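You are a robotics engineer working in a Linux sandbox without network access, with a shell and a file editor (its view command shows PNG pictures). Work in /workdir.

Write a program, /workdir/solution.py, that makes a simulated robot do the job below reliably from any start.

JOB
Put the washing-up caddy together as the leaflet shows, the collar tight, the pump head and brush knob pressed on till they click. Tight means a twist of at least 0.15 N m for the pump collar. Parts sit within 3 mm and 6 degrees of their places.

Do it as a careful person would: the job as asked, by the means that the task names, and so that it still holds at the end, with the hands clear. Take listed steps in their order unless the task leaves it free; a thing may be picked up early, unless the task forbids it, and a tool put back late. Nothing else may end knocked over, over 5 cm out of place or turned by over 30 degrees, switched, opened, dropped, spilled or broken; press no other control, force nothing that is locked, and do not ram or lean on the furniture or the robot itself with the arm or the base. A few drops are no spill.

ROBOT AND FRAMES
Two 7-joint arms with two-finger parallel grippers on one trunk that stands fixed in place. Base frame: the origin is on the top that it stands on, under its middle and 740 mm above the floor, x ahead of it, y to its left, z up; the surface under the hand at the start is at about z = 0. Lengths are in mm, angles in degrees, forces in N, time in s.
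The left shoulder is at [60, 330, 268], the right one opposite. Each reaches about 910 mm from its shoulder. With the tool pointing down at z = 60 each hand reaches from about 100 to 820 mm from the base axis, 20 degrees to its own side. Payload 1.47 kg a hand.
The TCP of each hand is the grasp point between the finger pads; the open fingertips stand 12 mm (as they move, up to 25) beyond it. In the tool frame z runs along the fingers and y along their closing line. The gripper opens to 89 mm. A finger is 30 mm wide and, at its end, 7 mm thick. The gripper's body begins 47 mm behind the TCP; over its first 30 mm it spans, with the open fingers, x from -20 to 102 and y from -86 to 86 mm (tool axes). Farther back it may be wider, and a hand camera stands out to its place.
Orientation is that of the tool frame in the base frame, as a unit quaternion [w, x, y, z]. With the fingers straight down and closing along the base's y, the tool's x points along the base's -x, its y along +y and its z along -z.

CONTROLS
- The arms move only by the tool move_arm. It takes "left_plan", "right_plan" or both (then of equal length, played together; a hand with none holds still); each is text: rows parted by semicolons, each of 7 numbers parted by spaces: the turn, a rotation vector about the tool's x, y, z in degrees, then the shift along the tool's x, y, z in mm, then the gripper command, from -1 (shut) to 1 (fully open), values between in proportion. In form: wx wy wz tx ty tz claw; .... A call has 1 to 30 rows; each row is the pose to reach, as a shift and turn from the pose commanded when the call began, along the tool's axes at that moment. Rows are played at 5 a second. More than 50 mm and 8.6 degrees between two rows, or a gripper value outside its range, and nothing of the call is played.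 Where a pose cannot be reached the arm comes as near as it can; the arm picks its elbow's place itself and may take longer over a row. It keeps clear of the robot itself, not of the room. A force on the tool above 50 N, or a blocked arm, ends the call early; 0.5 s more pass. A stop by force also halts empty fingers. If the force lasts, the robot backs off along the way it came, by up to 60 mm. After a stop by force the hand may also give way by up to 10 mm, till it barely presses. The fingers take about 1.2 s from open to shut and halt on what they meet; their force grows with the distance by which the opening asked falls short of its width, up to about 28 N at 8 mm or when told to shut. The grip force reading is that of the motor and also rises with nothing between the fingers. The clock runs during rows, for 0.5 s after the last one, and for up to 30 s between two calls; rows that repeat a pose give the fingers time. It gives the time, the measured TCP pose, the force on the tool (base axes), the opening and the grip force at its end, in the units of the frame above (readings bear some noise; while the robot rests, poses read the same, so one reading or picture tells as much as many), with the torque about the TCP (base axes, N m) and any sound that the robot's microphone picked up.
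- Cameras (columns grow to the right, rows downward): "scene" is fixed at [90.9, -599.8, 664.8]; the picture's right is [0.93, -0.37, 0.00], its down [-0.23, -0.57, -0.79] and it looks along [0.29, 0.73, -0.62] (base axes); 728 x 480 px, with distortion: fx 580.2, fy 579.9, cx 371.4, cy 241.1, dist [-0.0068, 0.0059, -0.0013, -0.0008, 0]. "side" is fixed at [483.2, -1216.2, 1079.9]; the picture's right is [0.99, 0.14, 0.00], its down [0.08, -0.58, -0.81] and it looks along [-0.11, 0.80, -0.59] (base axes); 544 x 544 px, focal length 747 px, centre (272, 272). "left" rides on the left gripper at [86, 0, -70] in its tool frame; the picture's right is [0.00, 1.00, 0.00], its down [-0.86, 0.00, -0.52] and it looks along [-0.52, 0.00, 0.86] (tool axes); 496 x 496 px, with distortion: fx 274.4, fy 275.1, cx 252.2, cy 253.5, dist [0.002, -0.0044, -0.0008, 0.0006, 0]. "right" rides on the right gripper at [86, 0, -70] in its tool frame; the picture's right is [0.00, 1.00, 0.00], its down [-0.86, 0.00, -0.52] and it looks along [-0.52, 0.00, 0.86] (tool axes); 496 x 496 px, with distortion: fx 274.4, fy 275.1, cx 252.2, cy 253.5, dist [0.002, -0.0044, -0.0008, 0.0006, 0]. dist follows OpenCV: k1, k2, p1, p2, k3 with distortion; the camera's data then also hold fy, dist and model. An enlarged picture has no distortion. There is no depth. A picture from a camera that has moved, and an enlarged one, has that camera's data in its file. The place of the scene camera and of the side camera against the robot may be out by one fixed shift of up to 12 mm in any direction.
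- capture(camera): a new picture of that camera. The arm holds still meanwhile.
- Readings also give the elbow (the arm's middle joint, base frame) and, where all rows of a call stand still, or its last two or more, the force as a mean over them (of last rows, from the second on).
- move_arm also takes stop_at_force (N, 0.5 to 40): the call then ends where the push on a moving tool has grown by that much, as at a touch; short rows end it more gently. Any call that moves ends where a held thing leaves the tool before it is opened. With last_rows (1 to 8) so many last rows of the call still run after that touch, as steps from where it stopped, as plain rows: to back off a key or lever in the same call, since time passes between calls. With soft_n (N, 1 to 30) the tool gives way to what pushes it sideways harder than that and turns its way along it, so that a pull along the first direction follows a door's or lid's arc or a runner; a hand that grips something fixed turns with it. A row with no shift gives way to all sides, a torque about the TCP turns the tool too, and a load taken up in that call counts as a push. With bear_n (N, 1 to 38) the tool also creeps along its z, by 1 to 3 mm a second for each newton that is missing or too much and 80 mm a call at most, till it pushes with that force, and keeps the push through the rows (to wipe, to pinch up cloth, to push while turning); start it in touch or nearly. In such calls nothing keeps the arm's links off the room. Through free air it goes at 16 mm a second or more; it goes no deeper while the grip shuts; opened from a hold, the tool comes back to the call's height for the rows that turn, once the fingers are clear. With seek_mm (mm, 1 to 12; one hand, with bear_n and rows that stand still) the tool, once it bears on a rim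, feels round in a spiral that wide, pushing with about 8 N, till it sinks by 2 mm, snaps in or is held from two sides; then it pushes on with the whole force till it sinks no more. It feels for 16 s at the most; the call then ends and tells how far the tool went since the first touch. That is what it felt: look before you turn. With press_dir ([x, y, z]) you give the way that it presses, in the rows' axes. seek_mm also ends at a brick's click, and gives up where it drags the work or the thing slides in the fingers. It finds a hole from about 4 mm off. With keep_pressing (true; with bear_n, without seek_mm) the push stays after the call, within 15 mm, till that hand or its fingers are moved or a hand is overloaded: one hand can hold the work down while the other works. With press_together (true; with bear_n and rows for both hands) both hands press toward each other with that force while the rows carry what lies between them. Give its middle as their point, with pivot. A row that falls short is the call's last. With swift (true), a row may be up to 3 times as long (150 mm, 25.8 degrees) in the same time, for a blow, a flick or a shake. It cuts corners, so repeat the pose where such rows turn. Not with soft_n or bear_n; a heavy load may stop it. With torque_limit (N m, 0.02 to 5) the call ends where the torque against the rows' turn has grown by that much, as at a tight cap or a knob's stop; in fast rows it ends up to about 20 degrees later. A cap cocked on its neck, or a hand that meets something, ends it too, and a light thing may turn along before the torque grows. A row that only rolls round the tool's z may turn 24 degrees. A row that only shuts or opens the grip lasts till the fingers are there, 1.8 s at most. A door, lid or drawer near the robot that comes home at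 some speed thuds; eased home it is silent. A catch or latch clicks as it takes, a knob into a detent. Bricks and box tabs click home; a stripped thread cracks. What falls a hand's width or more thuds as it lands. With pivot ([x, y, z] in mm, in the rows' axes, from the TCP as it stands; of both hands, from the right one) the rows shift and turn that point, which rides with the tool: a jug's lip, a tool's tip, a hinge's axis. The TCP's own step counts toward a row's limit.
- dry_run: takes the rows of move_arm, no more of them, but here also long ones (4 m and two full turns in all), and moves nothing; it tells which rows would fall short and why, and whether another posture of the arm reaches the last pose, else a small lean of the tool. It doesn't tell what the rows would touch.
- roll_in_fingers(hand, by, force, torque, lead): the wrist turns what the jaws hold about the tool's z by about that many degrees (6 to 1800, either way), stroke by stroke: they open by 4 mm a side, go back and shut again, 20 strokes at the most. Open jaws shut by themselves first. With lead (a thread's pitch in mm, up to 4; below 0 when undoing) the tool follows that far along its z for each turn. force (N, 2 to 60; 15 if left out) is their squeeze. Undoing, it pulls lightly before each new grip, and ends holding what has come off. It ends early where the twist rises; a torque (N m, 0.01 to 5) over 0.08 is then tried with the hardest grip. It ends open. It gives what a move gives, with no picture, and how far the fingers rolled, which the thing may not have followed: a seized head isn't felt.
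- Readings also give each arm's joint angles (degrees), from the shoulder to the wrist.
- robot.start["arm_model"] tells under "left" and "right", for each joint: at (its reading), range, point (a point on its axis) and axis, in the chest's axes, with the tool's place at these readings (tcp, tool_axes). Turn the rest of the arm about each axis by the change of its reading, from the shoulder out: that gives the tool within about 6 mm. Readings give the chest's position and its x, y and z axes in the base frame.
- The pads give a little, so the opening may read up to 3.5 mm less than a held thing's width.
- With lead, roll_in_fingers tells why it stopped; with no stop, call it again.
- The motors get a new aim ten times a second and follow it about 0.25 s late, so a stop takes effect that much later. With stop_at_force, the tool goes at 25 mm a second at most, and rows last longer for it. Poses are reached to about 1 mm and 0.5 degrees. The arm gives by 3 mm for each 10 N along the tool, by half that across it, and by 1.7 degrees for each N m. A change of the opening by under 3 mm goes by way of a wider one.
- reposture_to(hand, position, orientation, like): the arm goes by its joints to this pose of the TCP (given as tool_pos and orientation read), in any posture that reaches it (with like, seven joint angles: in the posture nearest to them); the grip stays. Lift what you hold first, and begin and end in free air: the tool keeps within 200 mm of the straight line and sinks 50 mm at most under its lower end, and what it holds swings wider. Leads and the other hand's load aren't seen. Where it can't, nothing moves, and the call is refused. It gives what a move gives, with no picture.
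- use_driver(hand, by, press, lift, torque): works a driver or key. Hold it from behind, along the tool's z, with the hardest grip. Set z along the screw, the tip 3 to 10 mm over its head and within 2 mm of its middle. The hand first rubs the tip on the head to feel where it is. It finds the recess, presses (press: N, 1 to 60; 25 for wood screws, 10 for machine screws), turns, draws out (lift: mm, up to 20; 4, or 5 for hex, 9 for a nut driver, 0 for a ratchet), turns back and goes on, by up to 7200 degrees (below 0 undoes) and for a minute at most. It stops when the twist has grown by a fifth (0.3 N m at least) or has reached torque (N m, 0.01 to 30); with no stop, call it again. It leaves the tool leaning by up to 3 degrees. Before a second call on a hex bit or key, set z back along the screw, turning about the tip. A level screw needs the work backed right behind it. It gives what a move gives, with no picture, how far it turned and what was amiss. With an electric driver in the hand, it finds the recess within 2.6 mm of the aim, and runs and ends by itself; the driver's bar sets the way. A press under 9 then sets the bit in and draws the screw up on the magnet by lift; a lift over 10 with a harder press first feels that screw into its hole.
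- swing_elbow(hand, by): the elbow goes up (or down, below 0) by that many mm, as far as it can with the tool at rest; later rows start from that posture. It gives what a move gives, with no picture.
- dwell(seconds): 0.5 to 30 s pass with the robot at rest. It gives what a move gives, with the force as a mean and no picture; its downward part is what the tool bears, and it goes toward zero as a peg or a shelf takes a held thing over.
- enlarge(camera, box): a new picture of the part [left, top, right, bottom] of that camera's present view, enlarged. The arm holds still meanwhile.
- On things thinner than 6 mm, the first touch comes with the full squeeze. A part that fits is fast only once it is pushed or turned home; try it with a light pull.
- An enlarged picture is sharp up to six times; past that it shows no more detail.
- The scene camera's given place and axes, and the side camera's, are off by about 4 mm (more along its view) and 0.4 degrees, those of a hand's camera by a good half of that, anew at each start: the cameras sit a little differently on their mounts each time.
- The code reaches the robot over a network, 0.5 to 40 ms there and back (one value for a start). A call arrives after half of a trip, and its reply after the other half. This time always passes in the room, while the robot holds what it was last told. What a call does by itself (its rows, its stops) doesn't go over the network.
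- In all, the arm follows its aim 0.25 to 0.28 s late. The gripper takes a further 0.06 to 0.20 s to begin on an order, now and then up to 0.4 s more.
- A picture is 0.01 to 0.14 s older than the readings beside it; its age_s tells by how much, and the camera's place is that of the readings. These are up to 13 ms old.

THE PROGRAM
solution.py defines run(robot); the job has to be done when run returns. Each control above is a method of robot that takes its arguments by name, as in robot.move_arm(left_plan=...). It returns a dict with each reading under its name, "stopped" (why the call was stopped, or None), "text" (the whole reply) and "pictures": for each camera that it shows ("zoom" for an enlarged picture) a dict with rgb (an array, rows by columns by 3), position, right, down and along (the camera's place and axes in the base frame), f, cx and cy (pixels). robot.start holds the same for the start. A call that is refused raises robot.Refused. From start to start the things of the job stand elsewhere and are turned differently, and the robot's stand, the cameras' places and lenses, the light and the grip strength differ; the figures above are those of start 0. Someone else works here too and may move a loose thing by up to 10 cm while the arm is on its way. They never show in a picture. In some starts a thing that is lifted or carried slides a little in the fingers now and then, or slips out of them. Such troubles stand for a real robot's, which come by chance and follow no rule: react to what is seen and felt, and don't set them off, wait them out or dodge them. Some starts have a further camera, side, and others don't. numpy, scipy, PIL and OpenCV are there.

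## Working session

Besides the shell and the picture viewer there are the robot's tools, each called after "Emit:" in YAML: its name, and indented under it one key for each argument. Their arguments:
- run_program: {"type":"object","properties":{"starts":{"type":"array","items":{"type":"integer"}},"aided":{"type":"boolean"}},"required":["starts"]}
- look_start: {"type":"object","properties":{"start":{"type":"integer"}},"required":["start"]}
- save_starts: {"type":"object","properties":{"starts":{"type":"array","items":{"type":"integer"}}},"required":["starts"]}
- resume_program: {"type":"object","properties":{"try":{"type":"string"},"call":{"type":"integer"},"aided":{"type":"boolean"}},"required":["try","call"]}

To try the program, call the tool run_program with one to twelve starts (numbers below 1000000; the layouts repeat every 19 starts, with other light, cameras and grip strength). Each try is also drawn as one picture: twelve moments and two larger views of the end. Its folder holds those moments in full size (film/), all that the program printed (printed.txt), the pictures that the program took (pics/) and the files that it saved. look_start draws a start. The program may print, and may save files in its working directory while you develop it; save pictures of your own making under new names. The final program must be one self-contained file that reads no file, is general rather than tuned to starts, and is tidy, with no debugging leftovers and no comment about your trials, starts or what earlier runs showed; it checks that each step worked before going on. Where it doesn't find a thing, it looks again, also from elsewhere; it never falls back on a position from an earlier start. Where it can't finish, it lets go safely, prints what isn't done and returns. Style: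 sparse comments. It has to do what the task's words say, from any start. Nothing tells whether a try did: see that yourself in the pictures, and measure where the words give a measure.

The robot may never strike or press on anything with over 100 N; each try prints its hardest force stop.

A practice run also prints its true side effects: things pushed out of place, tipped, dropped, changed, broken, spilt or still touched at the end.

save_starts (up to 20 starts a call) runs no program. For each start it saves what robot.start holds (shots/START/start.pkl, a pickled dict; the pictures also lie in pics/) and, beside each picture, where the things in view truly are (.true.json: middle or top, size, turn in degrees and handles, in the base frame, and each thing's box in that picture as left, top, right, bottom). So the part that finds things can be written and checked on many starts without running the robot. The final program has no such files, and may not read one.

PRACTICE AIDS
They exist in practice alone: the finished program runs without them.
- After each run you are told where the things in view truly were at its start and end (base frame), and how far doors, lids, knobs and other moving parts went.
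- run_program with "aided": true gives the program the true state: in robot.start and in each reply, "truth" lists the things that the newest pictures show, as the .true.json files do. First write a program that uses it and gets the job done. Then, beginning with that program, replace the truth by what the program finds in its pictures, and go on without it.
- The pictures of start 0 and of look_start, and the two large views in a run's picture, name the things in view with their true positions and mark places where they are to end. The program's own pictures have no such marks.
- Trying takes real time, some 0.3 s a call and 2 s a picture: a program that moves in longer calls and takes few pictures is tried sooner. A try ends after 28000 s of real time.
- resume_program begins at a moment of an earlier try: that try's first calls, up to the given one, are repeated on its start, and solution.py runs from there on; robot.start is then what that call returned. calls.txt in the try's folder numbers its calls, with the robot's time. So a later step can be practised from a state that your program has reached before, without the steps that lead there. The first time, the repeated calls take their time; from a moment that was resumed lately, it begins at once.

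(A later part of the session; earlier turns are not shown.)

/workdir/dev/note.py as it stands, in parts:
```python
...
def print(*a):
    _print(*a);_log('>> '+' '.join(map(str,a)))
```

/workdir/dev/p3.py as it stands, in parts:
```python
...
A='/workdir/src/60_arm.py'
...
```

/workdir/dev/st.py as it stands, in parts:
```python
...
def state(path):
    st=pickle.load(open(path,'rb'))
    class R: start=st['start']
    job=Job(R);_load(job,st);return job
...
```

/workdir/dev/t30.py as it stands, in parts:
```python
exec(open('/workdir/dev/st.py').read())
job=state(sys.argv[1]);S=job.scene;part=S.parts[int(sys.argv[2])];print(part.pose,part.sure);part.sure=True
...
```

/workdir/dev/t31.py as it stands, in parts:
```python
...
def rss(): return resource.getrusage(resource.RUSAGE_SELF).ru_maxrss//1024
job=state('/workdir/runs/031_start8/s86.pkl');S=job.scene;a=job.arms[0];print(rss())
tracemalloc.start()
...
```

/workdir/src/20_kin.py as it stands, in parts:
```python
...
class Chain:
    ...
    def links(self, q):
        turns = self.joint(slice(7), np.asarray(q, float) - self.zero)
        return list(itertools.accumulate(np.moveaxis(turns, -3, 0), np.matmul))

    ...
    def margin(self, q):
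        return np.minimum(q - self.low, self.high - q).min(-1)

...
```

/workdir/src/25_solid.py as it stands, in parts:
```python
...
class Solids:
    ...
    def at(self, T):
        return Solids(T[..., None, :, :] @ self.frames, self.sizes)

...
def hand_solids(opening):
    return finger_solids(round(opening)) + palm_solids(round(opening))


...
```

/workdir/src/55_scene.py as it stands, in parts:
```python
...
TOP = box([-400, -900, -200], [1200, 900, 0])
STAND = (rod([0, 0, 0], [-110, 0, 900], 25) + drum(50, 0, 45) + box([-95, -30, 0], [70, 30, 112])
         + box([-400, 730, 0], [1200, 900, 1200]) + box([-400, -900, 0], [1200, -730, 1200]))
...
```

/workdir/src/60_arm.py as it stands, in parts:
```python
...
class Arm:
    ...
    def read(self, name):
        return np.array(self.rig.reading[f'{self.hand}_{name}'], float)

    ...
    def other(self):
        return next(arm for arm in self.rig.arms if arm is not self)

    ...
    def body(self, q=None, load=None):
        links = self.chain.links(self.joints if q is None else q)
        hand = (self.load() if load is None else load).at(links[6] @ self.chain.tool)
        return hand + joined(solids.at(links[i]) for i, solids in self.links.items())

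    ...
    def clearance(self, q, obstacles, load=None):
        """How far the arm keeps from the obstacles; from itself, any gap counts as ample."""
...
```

Emit:
run_program:
  starts: [38,39,40,41,42,43]
  aided: true

```text
start 38: the program ran to its end; ended at 975 s after 498 calls; force stops 0; side effects: none; picture: runs/032_start38/film.png
truly, at the start (base frame, mm): caddy base middle [212.0, 70.0, 18.0], turned 131.0 degrees; square soap bottle middle [464.0, 155.0, 48.0], turned 136.0 degrees; soap pump middle [411.0, 280.0, 74.0], turned -90.0 degrees; sponge grate middle [308.0, -220.0, 40.0], turned -84.0 degrees; brush head middle [386.0, -136.0, 44.0], turned -94.0 degrees; cloth rail middle [448.0, -180.0, 67.0], turned -4.0 degrees; pump collar middle [401.0, 416.0, 16.0], turned 165.0 degrees; pump head middle [285.0, 442.0, 12.0], turned -94.0 degrees; brush knob middle [390.0, -235.0, 43.0], turned 160.0 degrees; pump packing middle [355.0, 320.0, 24.0], turned -90.0 degrees; rail packing middle [368.0, -175.0, 12.0], turned -94.0 degrees; leaflet middle [615.0, 80.0, 133.0], turned -90.0 degrees; red baby t-shirt middle [423.0, 567.0, 20.0], its own corners (two of the hem, then the upper outer ends) [[379.0, 588.0, 1.0], [411.0, 584.0, 2.0], [361.0, 597.0, 3.0], [454.0, 513.0, 1.0]], the middle of its top edge [431.0, 636.0, 2.0], 28% lying open; yellow baby t-shirt middle [423.0, -380.0, 23.0], its own corners (two of the hem, then the upper outer ends) [[479.0, -428.0, 35.0], [327.0, -430.0, 2.0], [409.0, -284.0, 1.0], [498.0, -411.0, 27.0]], the middle of its top edge [489.0, -425.0, 2.0], 25% lying open
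truly, at the end (base frame, mm): caddy base middle [212.0, 70.0, 18.0], turned 131.0 degrees; square soap bottle middle [272.0, 16.0, 59.0], turned 131.0 degrees; soap pump middle [272.0, 16.0, 77.0], turned 165.0 degrees; sponge grate middle [219.0, 75.0, 37.0], turned -49.0 degrees; brush head middle [166.0, 137.0, 43.0], turned -69.0 degrees; cloth rail middle [165.0, 69.0, 76.0], turned 41.0 degrees; pump collar middle [272.0, 16.0, 103.0], turned 54.0 degrees; pump head middle [266.0, 23.0, 137.0], turned 130.0 degrees; brush knob middle [166.0, 137.0, 73.0], turned 156.0 degrees; red baby t-shirt middle [423.0, 566.0, 19.0], its own corners (two of the hem, then the upper outer ends) [[379.0, 588.0, 1.0], [411.0, 584.0, 2.0], [361.0, 597.0, 3.0], [454.0, 513.0, 1.0]], the middle of its top edge [430.0, 635.0, 2.0], 28% lying open; yellow baby t-shirt middle [423.0, -380.0, 23.0], its own corners (two of the hem, then the upper outer ends) [[479.0, -428.0, 35.0], [327.0, -430.0, 2.0], [409.0, -284.0, 1.0], [498.0, -411.0, 27.0]], the middle of its top edge [489.0, -425.0, 2.0], 25% lying open; pump packing middle [356.0, 320.0, 24.0], turned -90.0 degrees
Trying again: the pump slipped out of the fingers
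Trying again: the pump head slipped out of the fingers
Trying again: the grate is not in its seat
Trying again: the brush head slipped out of the fingers
Trying again: the rail slipped out of the fingers
Trying again: the rail lies differently
The caddy is put together.

start 39: the program ran to its end; ended at 910 s after 469 calls; force stops 0; side effects: none; picture: runs/032_start39/film.png
truly, at the start (base frame, mm): caddy base middle [217.0, -26.0, 18.0], turned -170.0 degrees; square soap bottle middle [338.0, 326.0, 62.0], turned -179.0 degrees; soap pump middle [360.0, 230.0, 74.0], turned -90.0 degrees; sponge grate middle [236.0, -219.0, 40.0], turned -86.0 degrees; brush head middle [313.0, -174.0, 44.0], turned -86.0 degrees; cloth rail middle [381.0, -209.0, 67.0], turned 4.0 degrees; pump collar middle [253.0, 193.0, 23.0], turned 91.0 degrees; pump head middle [307.0, 268.0, 26.0], turned 172.0 degrees; brush knob middle [319.0, -253.0, 43.0], turned -86.0 degrees; leaflet middle [548.0, 72.0, 133.0], turned -94.0 degrees; rail packing middle [301.0, -214.0, 12.0], turned -86.0 degrees; pump packing middle [305.0, 270.0, 24.0], turned -90.0 degrees; yellow baby t-shirt middle [373.0, -429.0, 23.0], its own corners (two of the hem, then the upper outer ends) [[429.0, -478.0, 35.0], [277.0, -480.0, 2.0], [359.0, -334.0, 1.0], [448.0, -461.0, 27.0]], the middle of its top edge [440.0, -475.0, 2.0], 25% lying open; red baby t-shirt middle [373.0, 517.0, 20.0], its own corners (two of the hem, then the upper outer ends) [[329.0, 538.0, 1.0], [361.0, 534.0, 2.0], [311.0, 547.0, 3.0], [403.0, 463.0, 1.0]], the middle of its top edge [380.0, 586.0, 2.0], 28% lying open
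truly, at the end (base frame, mm): caddy base middle [217.0, -26.0, 18.0], turned -170.0 degrees; square soap bottle middle [293.0, -3.0, 59.0], turned -80.0 degrees; soap pump middle [293.0, -3.0, 77.0], turned -95.0 degrees; sponge grate middle [215.0, -17.0, 37.0], turned 10.0 degrees; brush head middle [136.0, -31.0, 43.0], turned -86.0 degrees; cloth rail middle [194.0, -69.0, 76.0], turned -80.0 degrees; pump collar middle [293.0, -3.0, 103.0], turned 70.0 degrees; pump head middle [284.0, -4.0, 137.0], turned -170.0 degrees; brush knob middle [136.0, -31.0, 73.0], turned -117.0 degrees; red baby t-shirt middle [373.0, 517.0, 19.0], its own corners (two of the hem, then the upper outer ends) [[329.0, 538.0, 1.0], [361.0, 535.0, 2.0], [311.0, 548.0, 4.0], [404.0, 463.0, 1.0]], the middle of its top edge [380.0, 586.0, 2.0], 28% lying open; yellow baby t-shirt middle [373.0, -429.0, 23.0], its own corners (two of the hem, then the upper outer ends) [[429.0, -478.0, 35.0], [277.0, -480.0, 2.0], [359.0, -334.0, 1.0], [448.0, -461.0, 27.0]], the middle of its top edge [440.0, -475.0, 2.0], 25% lying open; pump packing middle [305.0, 270.0, 24.0], turned -90.0 degrees
Trying again: the bottle slipped out of the fingers
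Trying again: the collar slipped out of the fingers
Trying again: the grate slipped out of the fingers
Trying again: the knob slipped out of the fingers
The caddy is put together.

start 40: the program ran to its end; ended at 1613 s after 711 calls; force stops 0; side effects: none; picture: runs/032_start40/film.png
truly, at the start (base frame, mm): caddy base middle [330.0, -13.0, 18.0], turned -87.0 degrees; square soap bottle middle [152.0, 173.0, 48.0], turned 6.0 degrees; soap pump middle [369.0, 189.0, 74.0], turned -92.0 degrees; sponge grate middle [257.0, -280.0, 40.0], turned 21.0 degrees; brush head middle [354.0, -205.0, 44.0], turned 54.0 degrees; cloth rail middle [408.0, -259.0, 67.0], turned 2.0 degrees; pump collar middle [307.0, 365.0, 9.0], turned -15.0 degrees; pump head middle [217.0, -72.0, 12.0], turned 134.0 degrees; brush knob middle [345.0, -302.0, 43.0], turned -88.0 degrees; leaflet middle [558.0, 56.0, 133.0], turned -87.0 degrees; rail packing middle [328.0, -263.0, 12.0], turned -88.0 degrees; pump packing middle [316.0, 232.0, 24.0], turned -92.0 degrees; red baby t-shirt middle [373.0, 467.0, 20.0], its own corners (two of the hem, then the upper outer ends) [[329.0, 488.0, 1.0], [361.0, 484.0, 2.0], [311.0, 497.0, 3.0], [404.0, 413.0, 1.0]], the middle of its top edge [380.0, 536.0, 2.0], 28% lying open; yellow baby t-shirt middle [373.0, -479.0, 23.0], its own corners (two of the hem, then the upper outer ends) [[429.0, -528.0, 35.0], [277.0, -530.0, 2.0], [359.0, -384.0, 1.0], [448.0, -511.0, 27.0]], the middle of its top edge [440.0, -525.0, 2.0], 25% lying open
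truly, at the end (base frame, mm): caddy base middle [330.0, -13.0, 18.0], turned -88.0 degrees; square soap bottle middle [317.0, 68.0, 59.0], turned 3.0 degrees; soap pump middle [317.0, 67.0, 77.0], turned 63.0 degrees; sponge grate middle [321.0, -13.0, 37.0], turned -87.0 degrees; brush head middle [323.0, -92.0, 43.0], turned 14.0 degrees; cloth rail middle [398.0, -144.0, 33.0], turned 157.0 degrees; pump collar middle [317.0, 68.0, 103.0], turned -90.0 degrees; pump head middle [317.0, 57.0, 136.0], turned -87.0 degrees; brush knob middle [323.0, -92.0, 73.0], turned -88.0 degrees; yellow baby t-shirt middle [373.0, -479.0, 23.0], its own corners (two of the hem, then the upper outer ends) [[429.0, -528.0, 35.0], [277.0, -530.0, 2.0], [359.0, -384.0, 1.0], [448.0, -511.0, 27.0]], the middle of its top edge [440.0, -525.0, 2.0], 25% lying open; red baby t-shirt middle [373.0, 467.0, 20.0], its own corners (two of the hem, then the upper outer ends) [[329.0, 488.0, 1.0], [361.0, 484.0, 2.0], [311.0, 497.0, 3.0], [404.0, 413.0, 1.0]], the middle of its top edge [380.0, 536.0, 2.0], 28% lying open; rail packing middle [329.0, -262.0, 12.0], turned -88.0 degrees
Trying again: the pump slipped out of the fingers
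Trying again: the pump head slipped out of the fingers
Trying again: the brush head slipped out of the fingers
Trying again: the rail slipped out of the fingers
Stopping: the rail is not to be found
Not done: rail

start 41: the program ran to its end; ended at 815 s after 428 calls; force stops 0; side effects: none; picture: runs/032_start41/film.png
truly, at the start (base frame, mm): caddy base middle [258.0, 7.0, 18.0], turned -9.0 degrees; square soap bottle middle [351.0, 273.0, 62.0], turned 72.0 degrees; soap pump middle [422.0, 199.0, 74.0], turned -81.0 degrees; sponge grate middle [297.0, -274.0, 40.0], turned -91.0 degrees; brush head middle [377.0, -236.0, 44.0], turned -91.0 degrees; cloth rail middle [441.0, -278.0, 67.0], turned -1.0 degrees; pump collar middle [270.0, 245.0, 23.0], turned 174.0 degrees; pump head middle [488.0, 12.0, 12.0], turned 81.0 degrees; brush knob middle [375.0, -337.0, 43.0], turned 138.0 degrees; pump packing middle [360.0, 230.0, 24.0], turned -81.0 degrees; rail packing middle [361.0, -276.0, 12.0], turned -91.0 degrees; leaflet middle [615.0, -20.0, 133.0], turned -90.0 degrees; red baby t-shirt middle [423.0, 467.0, 20.0], its own corners (two of the hem, then the upper outer ends) [[379.0, 488.0, 1.0], [411.0, 484.0, 2.0], [361.0, 497.0, 3.0], [454.0, 413.0, 1.0]], the middle of its top edge [430.0, 536.0, 2.0], 28% lying open; yellow baby t-shirt middle [423.0, -479.0, 23.0], its own corners (two of the hem, then the upper outer ends) [[479.0, -528.0, 35.0], [327.0, -530.0, 2.0], [409.0, -384.0, 1.0], [498.0, -511.0, 27.0]], the middle of its top edge [490.0, -525.0, 2.0], 25% lying open
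truly, at the end (base frame, mm): caddy base middle [258.0, 7.0, 18.0], turned -9.0 degrees; square soap bottle middle [177.0, 11.0, 59.0], turned -9.0 degrees; soap pump middle [177.0, 11.0, 77.0], turned -76.0 degrees; sponge grate middle [257.0, -3.0, 37.0], turned -9.0 degrees; brush head middle [335.0, -16.0, 43.0], turned -87.0 degrees; cloth rail middle [294.0, 41.0, 76.0], turned 81.0 degrees; pump collar middle [177.0, 11.0, 103.0], turned 113.0 degrees; pump head middle [187.0, 9.0, 136.0], turned -10.0 degrees; brush knob middle [335.0, -16.0, 73.0], turned 155.0 degrees; yellow baby t-shirt middle [423.0, -479.0, 23.0], its own corners (two of the hem, then the upper outer ends) [[479.0, -528.0, 35.0], [327.0, -530.0, 2.0], [409.0, -384.0, 1.0], [498.0, -511.0, 27.0]], the middle of its top edge [490.0, -525.0, 2.0], 25% lying open; red baby t-shirt middle [423.0, 467.0, 20.0], its own corners (two of the hem, then the upper outer ends) [[379.0, 488.0, 1.0], [411.0, 484.0, 2.0], [361.0, 497.0, 3.0], [454.0, 413.0, 1.0]], the middle of its top edge [430.0, 536.0, 2.0], 28% lying open; rail packing middle [361.0, -276.0, 12.0], turned -91.0 degrees
Trying again: the bottle slipped out of the fingers
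Trying again: the collar slipped out of the fingers
Trying again: the grate slipped out of the fingers
Trying again: the knob slipped out of the fingers
The caddy is put together.

start 42: the program ran to its end; ended at 822 s after 442 calls; force stops 0; side effects: none; picture: runs/032_start42/film.png
truly, at the start (base frame, mm): caddy base middle [255.0, 19.0, 18.0], turned -2.0 degrees; square soap bottle middle [209.0, 269.0, 48.0], turned -95.0 degrees; soap pump middle [408.0, 233.0, 74.0], turned -87.0 degrees; sponge grate middle [281.0, -223.0, 40.0], turned -86.0 degrees; brush head middle [358.0, -177.0, 44.0], turned -86.0 degrees; cloth rail middle [426.0, -212.0, 67.0], turned 4.0 degrees; pump collar middle [481.0, 321.0, 9.0], turned 131.0 degrees; pump head middle [284.0, 350.0, 26.0], turned 64.0 degrees; brush knob middle [391.0, -280.0, 43.0], turned 148.0 degrees; pump packing middle [351.0, 270.0, 24.0], turned -87.0 degrees; rail packing middle [346.0, -218.0, 12.0], turned -86.0 degrees; leaflet middle [592.0, 39.0, 133.0], turned -88.0 degrees; yellow baby t-shirt middle [423.0, -429.0, 23.0], its own corners (two of the hem, then the upper outer ends) [[479.0, -478.0, 35.0], [327.0, -480.0, 2.0], [409.0, -334.0, 1.0], [498.0, -461.0, 27.0]], the middle of its top edge [490.0, -475.0, 2.0], 25% lying open; red baby t-shirt middle [423.0, 517.0, 20.0], its own corners (two of the hem, then the upper outer ends) [[379.0, 538.0, 1.0], [411.0, 534.0, 2.0], [361.0, 547.0, 3.0], [453.0, 463.0, 1.0]], the middle of its top edge [430.0, 586.0, 2.0], 28% lying open
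truly, at the end (base frame, mm): caddy base middle [255.0, 19.0, 18.0], turned -2.0 degrees; square soap bottle middle [175.0, 13.0, 59.0], turned -91.0 degrees; soap pump middle [174.0, 12.0, 77.0], turned -83.0 degrees; sponge grate middle [255.0, 10.0, 37.0], turned 178.0 degrees; brush head middle [334.0, 7.0, 43.0], turned -90.0 degrees; cloth rail middle [286.0, 58.0, 76.0], turned -92.0 degrees; pump collar middle [175.0, 13.0, 103.0], turned 55.0 degrees; pump head middle [184.0, 12.0, 136.0], turned -2.0 degrees; brush knob middle [334.0, 7.0, 73.0], turned 159.0 degrees; red baby t-shirt middle [423.0, 517.0, 20.0], its own corners (two of the hem, then the upper outer ends) [[379.0, 538.0, 1.0], [411.0, 534.0, 2.0], [361.0, 547.0, 3.0], [453.0, 463.0, 1.0]], the middle of its top edge [430.0, 586.0, 2.0], 28% lying open; yellow baby t-shirt middle [423.0, -429.0, 23.0], its own corners (two of the hem, then the upper outer ends) [[479.0, -478.0, 35.0], [327.0, -480.0, 2.0], [409.0, -334.0, 1.0], [498.0, -461.0, 27.0]], the middle of its top edge [490.0, -475.0, 2.0], 25% lying open; pump packing middle [351.0, 269.0, 24.0], turned -87.0 degrees
Trying again: the pump slipped out of the fingers
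Trying again: the collar slipped out of the fingers
Trying again: the knob slipped out of the fingers
Trying again: the rail slipped out of the fingers
The caddy is put together.

start 43: the program ran to its end; ended at 1777 s after 894 calls; force stops 0; side effects: none; picture: runs/032_start43/film.png
truly, at the start (base frame, mm): caddy base middle [301.0, -26.0, 18.0], turned 120.0 degrees; square soap bottle middle [352.0, 273.0, 62.0], turned 58.0 degrees; soap pump middle [410.0, 180.0, 74.0], turned -90.0 degrees; sponge grate middle [281.0, -255.0, 40.0], turned -91.0 degrees; brush head middle [361.0, -216.0, 44.0], turned -91.0 degrees; cloth rail middle [426.0, -257.0, 67.0], turned -1.0 degrees; pump collar middle [275.0, 348.0, 9.0], turned -135.0 degrees; pump head middle [333.0, 137.0, 26.0], turned 0.0 degrees; brush knob middle [360.0, -296.0, 43.0], turned -91.0 degrees; leaflet middle [591.0, -8.0, 133.0], turned -87.0 degrees; pump packing middle [355.0, 220.0, 24.0], turned -90.0 degrees; rail packing middle [346.0, -256.0, 12.0], turned -91.0 degrees; yellow baby t-shirt middle [423.0, -479.0, 23.0], its own corners (two of the hem, then the upper outer ends) [[479.0, -528.0, 35.0], [327.0, -530.0, 2.0], [409.0, -384.0, 1.0], [498.0, -511.0, 27.0]], the middle of its top edge [490.0, -525.0, 2.0], 25% lying open; red baby t-shirt middle [423.0, 467.0, 20.0], its own corners (two of the hem, then the upper outer ends) [[379.0, 488.0, 1.0], [411.0, 484.0, 2.0], [361.0, 497.0, 3.0], [454.0, 413.0, 1.0]], the middle of its top edge [430.0, 536.0, 2.0], 28% lying open
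truly, at the end (base frame, mm): caddy base middle [300.0, -26.0, 18.0], turned 120.0 degrees; square soap bottle middle [349.0, -92.0, 59.0], turned 29.0 degrees; soap pump middle [349.0, -92.0, 77.0], turned 108.0 degrees; sponge grate middle [309.0, -22.0, 37.0], turned -60.0 degrees; brush head middle [270.0, 47.0, 43.0], turned 67.0 degrees; cloth rail middle [254.0, -18.0, 76.0], turned -150.0 degrees; pump collar middle [349.0, -92.0, 103.0], turned 87.0 degrees; pump head middle [344.0, -83.0, 136.0], turned 119.0 degrees; brush knob middle [270.0, 47.0, 73.0], turned -77.0 degrees; yellow baby t-shirt middle [423.0, -479.0, 23.0], its own corners (two of the hem, then the upper outer ends) [[479.0, -528.0, 35.0], [327.0, -530.0, 2.0], [409.0, -384.0, 1.0], [498.0, -511.0, 27.0]], the middle of its top edge [490.0, -525.0, 2.0], 25% lying open; red baby t-shirt middle [423.0, 467.0, 20.0], its own corners (two of the hem, then the upper outer ends) [[379.0, 488.0, 1.0], [411.0, 484.0, 2.0], [361.0, 497.0, 3.0], [454.0, 413.0, 1.0]], the middle of its top edge [430.0, 536.0, 2.0], 28% lying open; rail packing middle [345.0, -256.0, 12.0], turned -91.0 degrees
Trying again: the pump slipped out of the fingers
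Trying again: the collar has shifted in the fingers
Trying again: the grate lies differently
Trying again: the brush head slipped out of the fingers
Trying again: the knob slipped out of the fingers
Trying again: the fingers did not close on the part
Trying again: the rail slipped out of the fingers
Trying again: there is no way to grasp the rail
Trying again: there is no way to grasp the rail
Trying again: the left arm finds no way to its work
Trying again: the left arm finds no way to its work
Trying again: the rail has shifted in the fingers
Trying again: the left arm finds no way to its work
Trying again: the rail has shifted in the fingers
The caddy is put together.
```

```bash
cd /workdir; grep -A40 "FORCED DROP rail" runs/032_start40/notes.txt | cut -c1-150; echo; grep -A70 "FORCED DROP rail" runs/032_start43/notes.txt | grep -v refused | cut -c1-170; echo; grep -B6 -A8 "grate is not" runs/032_start38/notes.txt | cut -c1-150; ls runs/032_start40/film
```

```text
FORCED DROP rail at [ 409.2 -171.1  191.4]
>> Trying again: the rail slipped out of the fingers
#80 c417 1448s search rail 0.42 [ 349.6 -177.3    3. ] z[60 80  0] x-109
#81 c423 1475s confirm rail 0.26 [ 363.6 -195.9   20.4] z[53 85  6] x136
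#82 c423 1485s search rail 0.50 [ 366.  -195.2   26.7] z[50 86 -3] x155
#83 c428 1523s confirm rail 0.40 [ 340.2 -132.7   -3. ] z[ 89 -46   7] x-172
#84 c428 1523s search rail 0.47 [504.4 -89.4  61.2] z[ -5 100   1] x-177
#85 c433 1551s confirm rail 0.25 [467.5   1.5  11.6] z[ 27 -28  92] x4
#86 c433 1551s search rail 0.47 [476.3 -91.2  76. ] z[ -4 100   0] x-177
#87 c438 1577s confirm rail 0.36 [469.3 -14.4 -22.3] z[ -4   6 100] x2
#88 c480 1653s search rail 0.32 [347. -14.  38.] z[ -4 100   0] x164
#89 c488 1689s confirm rail 0.22 [263.4  39.6  14. ] z[100   6   0] x-8
#90 c488 1689s search rail 0.32 [ 364.8 -514.     3. ] z[39 92  0] x-75
#91 c496 1726s confirm rail 0.19 [ 372.4 -507.7   50.4] z[ 40  86 -32] x45
#92 c496 1892s search rail 0.50 [415.4 142.4 124. ] z[ 36  -2 -93] x3
#93 c502 1940s confirm rail 0.27 [447.5 153.2 -21.2] z[  4  -7 100] x13
#94 c502 1940s search rail 0.50 [634.8 346.7  71.7] z[  3 100  -4] x-180
#95 c509 1968s confirm rail 0.30 [634.3 447.5 113.2] z[ 18 -88 -44] x0
#96 c534 2018s search rail 0.35 [342.8  57.6  24. ] z[   4 -100    0] x77
#97 c540 2040s confirm rail 0.28 [326.4  47.6  24. ] z[   5 -100    0] x-141
#98 c540 2040s search rail 0.34 [278.9 -30.2 -20. ] z[  0   0 100] x-1
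#99 c546 2065s confirm rail 0.12 [263.6 -17.6 -21.6] z[ -2   3 100] x-1
#100 c546 2167s search rail 0.51 [428.7 111.6  60.4] z[ -6 100   4] x-178
#101 c554 2206s confirm rail 0.22 [426.3 122.6  64.9] z[ 9 96 25] x176
#102 c554 2206s search rail 0.36 [435.1 -61.3  92.2] z[  8  93 -36] x-176
#103 c562 2235s confirm rail 0.30 [419.1  43.1  66.2] z[   1 -100   -1] x1
#104 c567 2248s search rail 0.38 [403.8 -44.2   3. ] z[   5 -100    0] x54
#105 c572 2265s confirm rail 0.25 [404.1 -46.1   3. ] z[   4 -100    0] x18
#106 c572 2265s search rail 0.30 [405.7 -86.4   3. ] z[ -4 100   0] x-12
#107 c577 2287s confirm rail 0.33 [400.3  35.2   3. ] z[   5 -100    0] x9
#108 c577 2292s search rail 0.58 [ 366.2 -199.1   36.6] z[53 85 -2] x153
#109 c582 2322s confirm rail 0.33 [ 336.5 -125.1    3. ] z[ 85 -53   0] x-113
#110 c582 2322s search rail 0.53 [514.4 -38.3 117.9] z[-36 -11 -93] x-177
#111 c587 2345s confirm rail 0.27 [496.9 -42.4 134.2] z[-18 -28 -94] x12
#112 c629 2432s search rail 0.33 [347.  -14.8  38. ] z[ -4 100   0] x148
#113 c637 2467s confirm rail 0.18 [260.6  41.6  14. ] z[100   5   0] x95
#114 c637 2467s search rail 0.32 [ 364.7 -514.1    3. ] z[38 92  0] x-78
#115 c645 2507s confirm rail 0.15 [ 349.5 -505.8    3. ] z[32 95  0] x5
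#116 c645 2669s search rail 0.50 [415.3 151.2 123.8] z[ 36  -3 -93] x3
#117 c652 2722s confirm rail 0.18 [420.9 131.1 -20. ] z[  0   0 100] x3
#118 c652 2722s search rail 0.49 [415.5 117.2 124.2] z[ 37  -3 -93] x3

FORCED DROP rail at [ 426.4 -257.5  221.4]
>> Trying again: the rail slipped out of the fingers
#135 c742 2664s search rail 0.69 [ 418.7 -258.3   27. ] z[-100    2    0] x98
#136 c747 2684s confirm rail 0.71 [ 419.9 -256.9   25.2] z[-100    2    0] x-124
>> Trying again: there is no way to grasp the rail
#137 c751 2717s search rail 0.77 [ 418.3 -257.8   27. ] z[-100    5    0] x-119
#138 c755 2737s confirm rail 0.70 [ 420.7 -256.3   25.1] z[-100    1    0] x-102
>> Trying again: there is no way to grasp the rail
#139 c760 2770s search rail 0.76 [ 418.4 -257.5   27. ] z[-100    5    0] x-102
#140 c765 2791s confirm rail 0.69 [ 420.  -258.3   27. ] z[-100    2    0] x125
#141 c765 2798s pick rail 81.00 [ 297.4 -255.5  119.2] z[   0    0 -100] x89 left w6 tilt90 c148
#142 c771 2827s take rail 0.63 [ 420.9 -252.8   27. ] z[-100   -3    0] x132
>> Trying again: the left arm finds no way to its work
>> Trying again: the left arm finds no way to its work
#143 c787 2892s hand over rail 39.47 [393.4 -45.3 241.1] z[-37  78 -50] x114 right w6 tilt30 c254
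#144 c792 2908s in hand rail 0.44 d[-7.7  1.5 -0.5] r[0.4 0.9 0.4]
>> Trying again: the rail has shifted in the fingers
>> Trying again: the left arm finds no way to its work
#145 c808 2973s hand over rail 39.47 [365.5 -80.8 240.6] z[  0  87 -49] x89 right w6 tilt30 c249
#146 c812 2986s in hand rail 0.50 d[ 3.4 -1.4  2.7] r[-0.  -0.7 -0.4]
>> Trying again: the rail has shifted in the fingers
#147 c816 3002s hand over rail 39.47 [365.5 -80.8 240.6] z[  0  87 -49] x89 right w6 tilt30 c215
#148 c820 3013s in hand rail 0.49 d[1.9 1.2 0.9] r[0.7 0.2 0.1]
#149 c836 3074s parent base 0.61 d[-0.6 -0.6 -0. ] r[-0. -0. -0.]
#150 c836 3075s in hand rail 0.67 d[33.1 19.3  5.7] r[  9.4 -15.6  -0.9]
#151 c850 3123s parent base 0.64 d[ 0.2 -0.  -0. ] r[ 0.  0. -0.]
#152 c850 3123s in hand rail 0.66 d[-0.1 -0.1 -0.3] r[-0.3  0.1 -0. ]
#153 c852 3136s lowered rail -0.01 d[-0.1  0.3 -0. ] r[ 0.1 -0.  -0.3] 
#154 c856 3145s verify rail 0.71 d[-0.7  0.4  0.4] r[-1.2  1.7 -0.2]
#155 c867 3172s verify pump head 0.56 d[ 1.7 -0.4 -0.8] r[-2.1 -0.2  0.3]
#156 c874 3186s verify knob 0.50 d[1.9 1.3 0. ] r[ 1.8 -1.2 -0. ]
>> The caddy is put together.

#52 c221 840s take grate 0.66 [ 308.6 -219.4   24. ] z[  0   0 100] x96
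#53 c233 868s parent base 0.54 d[0.2 0.4 0. ] r[ 0.  0. -0.]
#54 c233 868s in hand grate 0.63 d[-0.4  0.4 -0.1] r[-0.  0.  0.]
#55 c235 872s lowered grate 10.92 d[ 0.4 -1.  10.9] r[-0.5 -0.3 -0.3] 
#56 c236 875s pushed grate 1.82 d[ 0.1 -0.8  1.8] r[-1.  -0.6  0.1] 
#57 c240 882s verify grate 0.32 d[ 0.9 -1.1  8.8] r[-0.4 -0.8 -0.3]
>> Trying again: the grate is not in its seat
#58 c250 901s search grate 0.52 [219.   75.2  21.8] z[ -6  -3 100] x130
#59 c255 919s confirm grate 0.61 [223.2  72.   27.3] z[-12  13  98] x132
#60 c255 922s pick grate 33.54 [259.4 124.2 109.9] z[-44 -56 -70] x32 left w2.6 tilt45 c78
#61 c258 932s take grate 0.53 [221.9  71.   27.3] z[-12  13  98] x131
# c265 refused right [ -1. -36.  53. 174. -58. -37. -53.] it found no way there; nothing moved
# c266 refused right [ -1. -36.  53. 174. -58. -37. -53.] it found no way there; nothing moved
# c267 refused right [ -1. -36.  53. 174. -58. -37. -53.] it found no way there; nothing moved
# c268 refused right [ -1. -36.  53. 174. -58. -37. -53.] it found no way there; nothing moved
00_0s.png
01_38s.png
02_78s.png
03_155s.png
04_229s.png
05_322s.png
06_504s.png
07_720s.png
08_992s.png
09_1186s.png
10_1390s.png
11_1613s.png
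```

```bash
cd /workdir; python dev/st.py 032_start40 81 83 85 109; cp v/n.png v/n1.png; python dev/st.py 032_start38 53 54 57 59;  grep -E "^c(23[3-9]|240) " runs/032_start38/trace.txt | cut -c1-200
```

```text
c233 enlarge camera=right box=[170 119 327 276]
c234 move_arm stop_at_force=5 | l [197.3, 101.5, 82.8] w3.1 F[0.2, 0.0, -0.2]
c235 move_arm stop_at_force=4 | l [197.9, 100.9, 74.5] w3.0 F[-0.5, -0.5, 1.1] STOP stopped in row 7 (left hand): the force on the tool changed 
c236 move_arm stop_at_force=12 | l [197.6, 101.1, 65.4] w4.4 F[-1.3, 2.0, 4.4] STOP stopped in row 9 (left hand): the force on the tool changed 
c237 move_arm  | l [197.8, 100.9, 65.8] w13.0 F[-0.4, 0.1, -0.1]
c238 move_arm  | l [197.8, 101.7, 134.3] w13.0 F[-0.9, -0.1, 0.0]
c239 enlarge camera=left box=[194 126 404 336]
c240 enlarge camera=right box=[164 113 317 266]
```

View /workdir/v/n1.png

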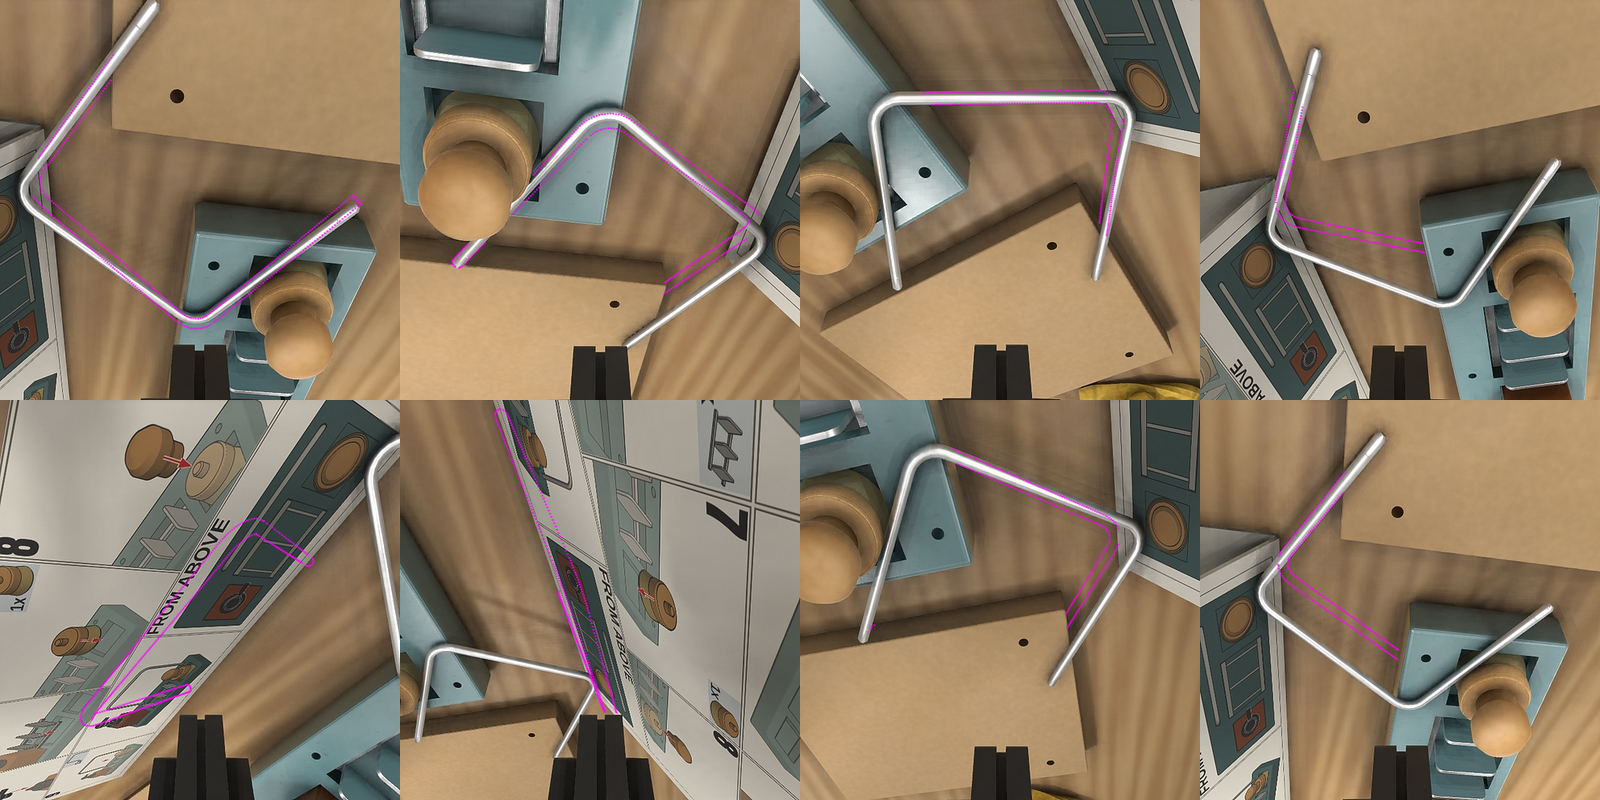

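View /workdir/v/n.png

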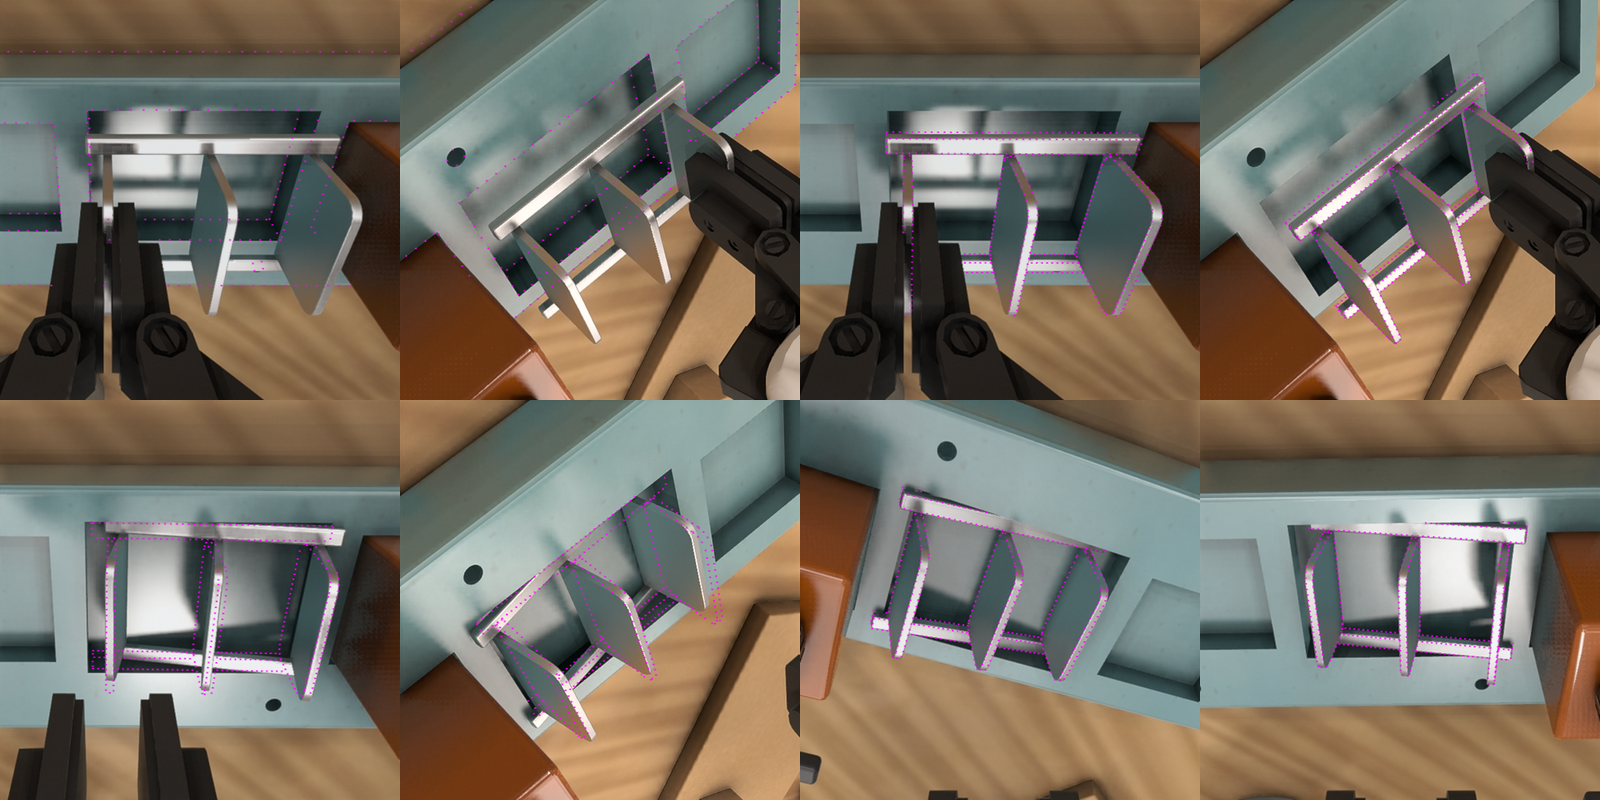

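```bash
cd /workdir; cat > dev/t34.py <<'EOF'
exec(open('/workdir/dev/st.py').read())
import re
job=state('/workdir/runs/031_start8/s86.pkl');A={a.hand:a for a in job.arms}
ref,acc=[],[]
for f in glob.glob('/workdir/runs/0[23]*/notes.txt'):
    for m in re.finditer(r'refused (left|right) \[([^\]]*)\] (.*)',open(f).read()): ref.append((m[1],tuple(map(float,m[2].split())),m[3][:40]))
for f in glob.glob('/workdir/runs/03*/trace.txt'):
    for m in re.finditer(r'reposture_to hand=(left|right) like=\[([^\]]*)\]',open(f).read()): acc.append((m[1],tuple(map(float,m[2].split()))))
ref=sorted(set(ref));acc=list(set(acc));print(len(ref),len(acc),collections.Counter(r[2] for r in ref))
def feats(h,q):
    a=A[h];L=a.chain.links(np.array(q));hand=hand_solids(60).at(L[6]@a.chain.tool);wr=a.links[4].at(L[4])+a.links[5].at(L[5]);l1=a.links[1].at(L[1]);l3=a.links[3].at(L[3])
    return [float(x) for x in (hand.clearance(a.column,99),wr.clearance(a.column,99),l3.clearance(a.column,99),hand.clearance(l1,99),wr.clearance(l1,99),hand.clearance(a.links[4].at(L[4]),99),(hand+wr+l3).clearance(STAND,99),(hand+wr+l3).clearance(a.other.column+a.other.body(a.other.home,hand_solids(89)),99),(hand+wr+l3).clearance(TOP,99),a.chain.margin(np.array(q)))]
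FA=np.array([feats(*x) for x in acc[:2500]]);print('accepted pct',np.percentile(FA,[0,0.3,1,3],axis=0).round())
seen=[]
for h,q,w in ref:
    if any(h==h2 and np.abs(np.subtract(q,q2)).max()<15 for h2,q2 in seen): continue
    seen.append((h,q));print(h[0],np.array(q).astype(int),np.array(feats(h,q)).round().astype(int))
EOF
python dev/t34.py
```

```text
38 2648 Counter({'it found no way there; nothing moved': 38})
accepted pct [[22. 26. 99. -4. 12.  4. 13. 24. 41.  5.]
 [37. 53. 99.  7. 15. 21. 15. 31. 65.  6.]
 [52. 75. 99. 33. 26. 21. 20. 42. 75. 11.]
 [73. 92. 99. 60. 35. 21. 32. 74. 87. 16.]]
l [-100    9   84  163   72   87    3] [99 99 99 89 41 27 99 99 68 18]
l [ -63  -23   57  158 -150  -55   -3] [40 87 99 -2 30 30 99 99 85 23]
l [-17 -31 -16 166 169 -45 -33] [13 30 99 -1 19 23 99 99 87  6]
l [-14 -31  20 156 -90 -11 -47] [99 99 99 99 47 21 99 99 99 25]
l [  1 -30  13 154 -59  12 -45] [99 99 99 99 48 22 99 99 99 27]
l [ 26 -26   0 155 -86 -33 -27] [99 99 99 99 48 23 99 99 99 26]
l [ 31  56  76 117 -80 145  69] [99 99 99 99 54 18 21 47 99 33]
l [ 33 -14  12 148 -71  16 -12] [99 99 99 99 52 25 99 99 99 33]
l [ 54  41  37 110 -86 144  80] [99 99 99 99 53 17 74 30 99 34]
l [ 85 -34 -20 158 121 -11  52] [99 99 99 99 45 21 99 99 99 23]
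l [121 -81  26 125 -17  91 -24] [99 99 99 99 55 23 56 99 99 35]
r [-22 -64  -4 157  35 110  62] [38 99 99 10 46 21 99 99 99 24]
r [  -6   33 -162  176  -69  155    6] [34 52 99 18 26 15 99 99 99  5]
r [ -4 -54  -2 103  -7 115  35] [99 99 99 99 51 21 99 99 99 62]
r [ -1 -36  53 174 -58 -37 -53] [99 67 99 84 16 21 41 99 99  7]
r [  -1   31 -148  150  -54  145   36] [95 99 99 86 51 16 99 99 99 27]
r [ 35  16   9 117 -72 -27 -17] [99 99 99 99 54 26 99 99 99 64]
r [  39  -23   -3  163  -64    0 -122] [99 99 99 99 41 21 99 99 99 18]
r [  48  -24  -16  163  -32   12 -112] [99 99 99 99 41 21 99 99 99 18]
r [ 52 -40 -21 152  75  -2 -70] [99 99 99 99 50 21 99 99 99 29]
r [ 52 -39 -14 153  50  20 -45] [99 99 99 99 49 21 99 99 99 28]
r [ 54 -41   3 153 -22  19 -22] [99 99 99 99 49 24 99 99 99 28]
r [ 58  32  22  82 -11 103   2] [99 99 99 99 42 27 99 38 99 75]
r [ 74 -67   2 115  18  87 -78] [99 99 99 99 54 21 84 99 99 49]
r [104 -60  19 119 -49 140 -57] [99 99 99 99 55 21 90 99 99 38]
```

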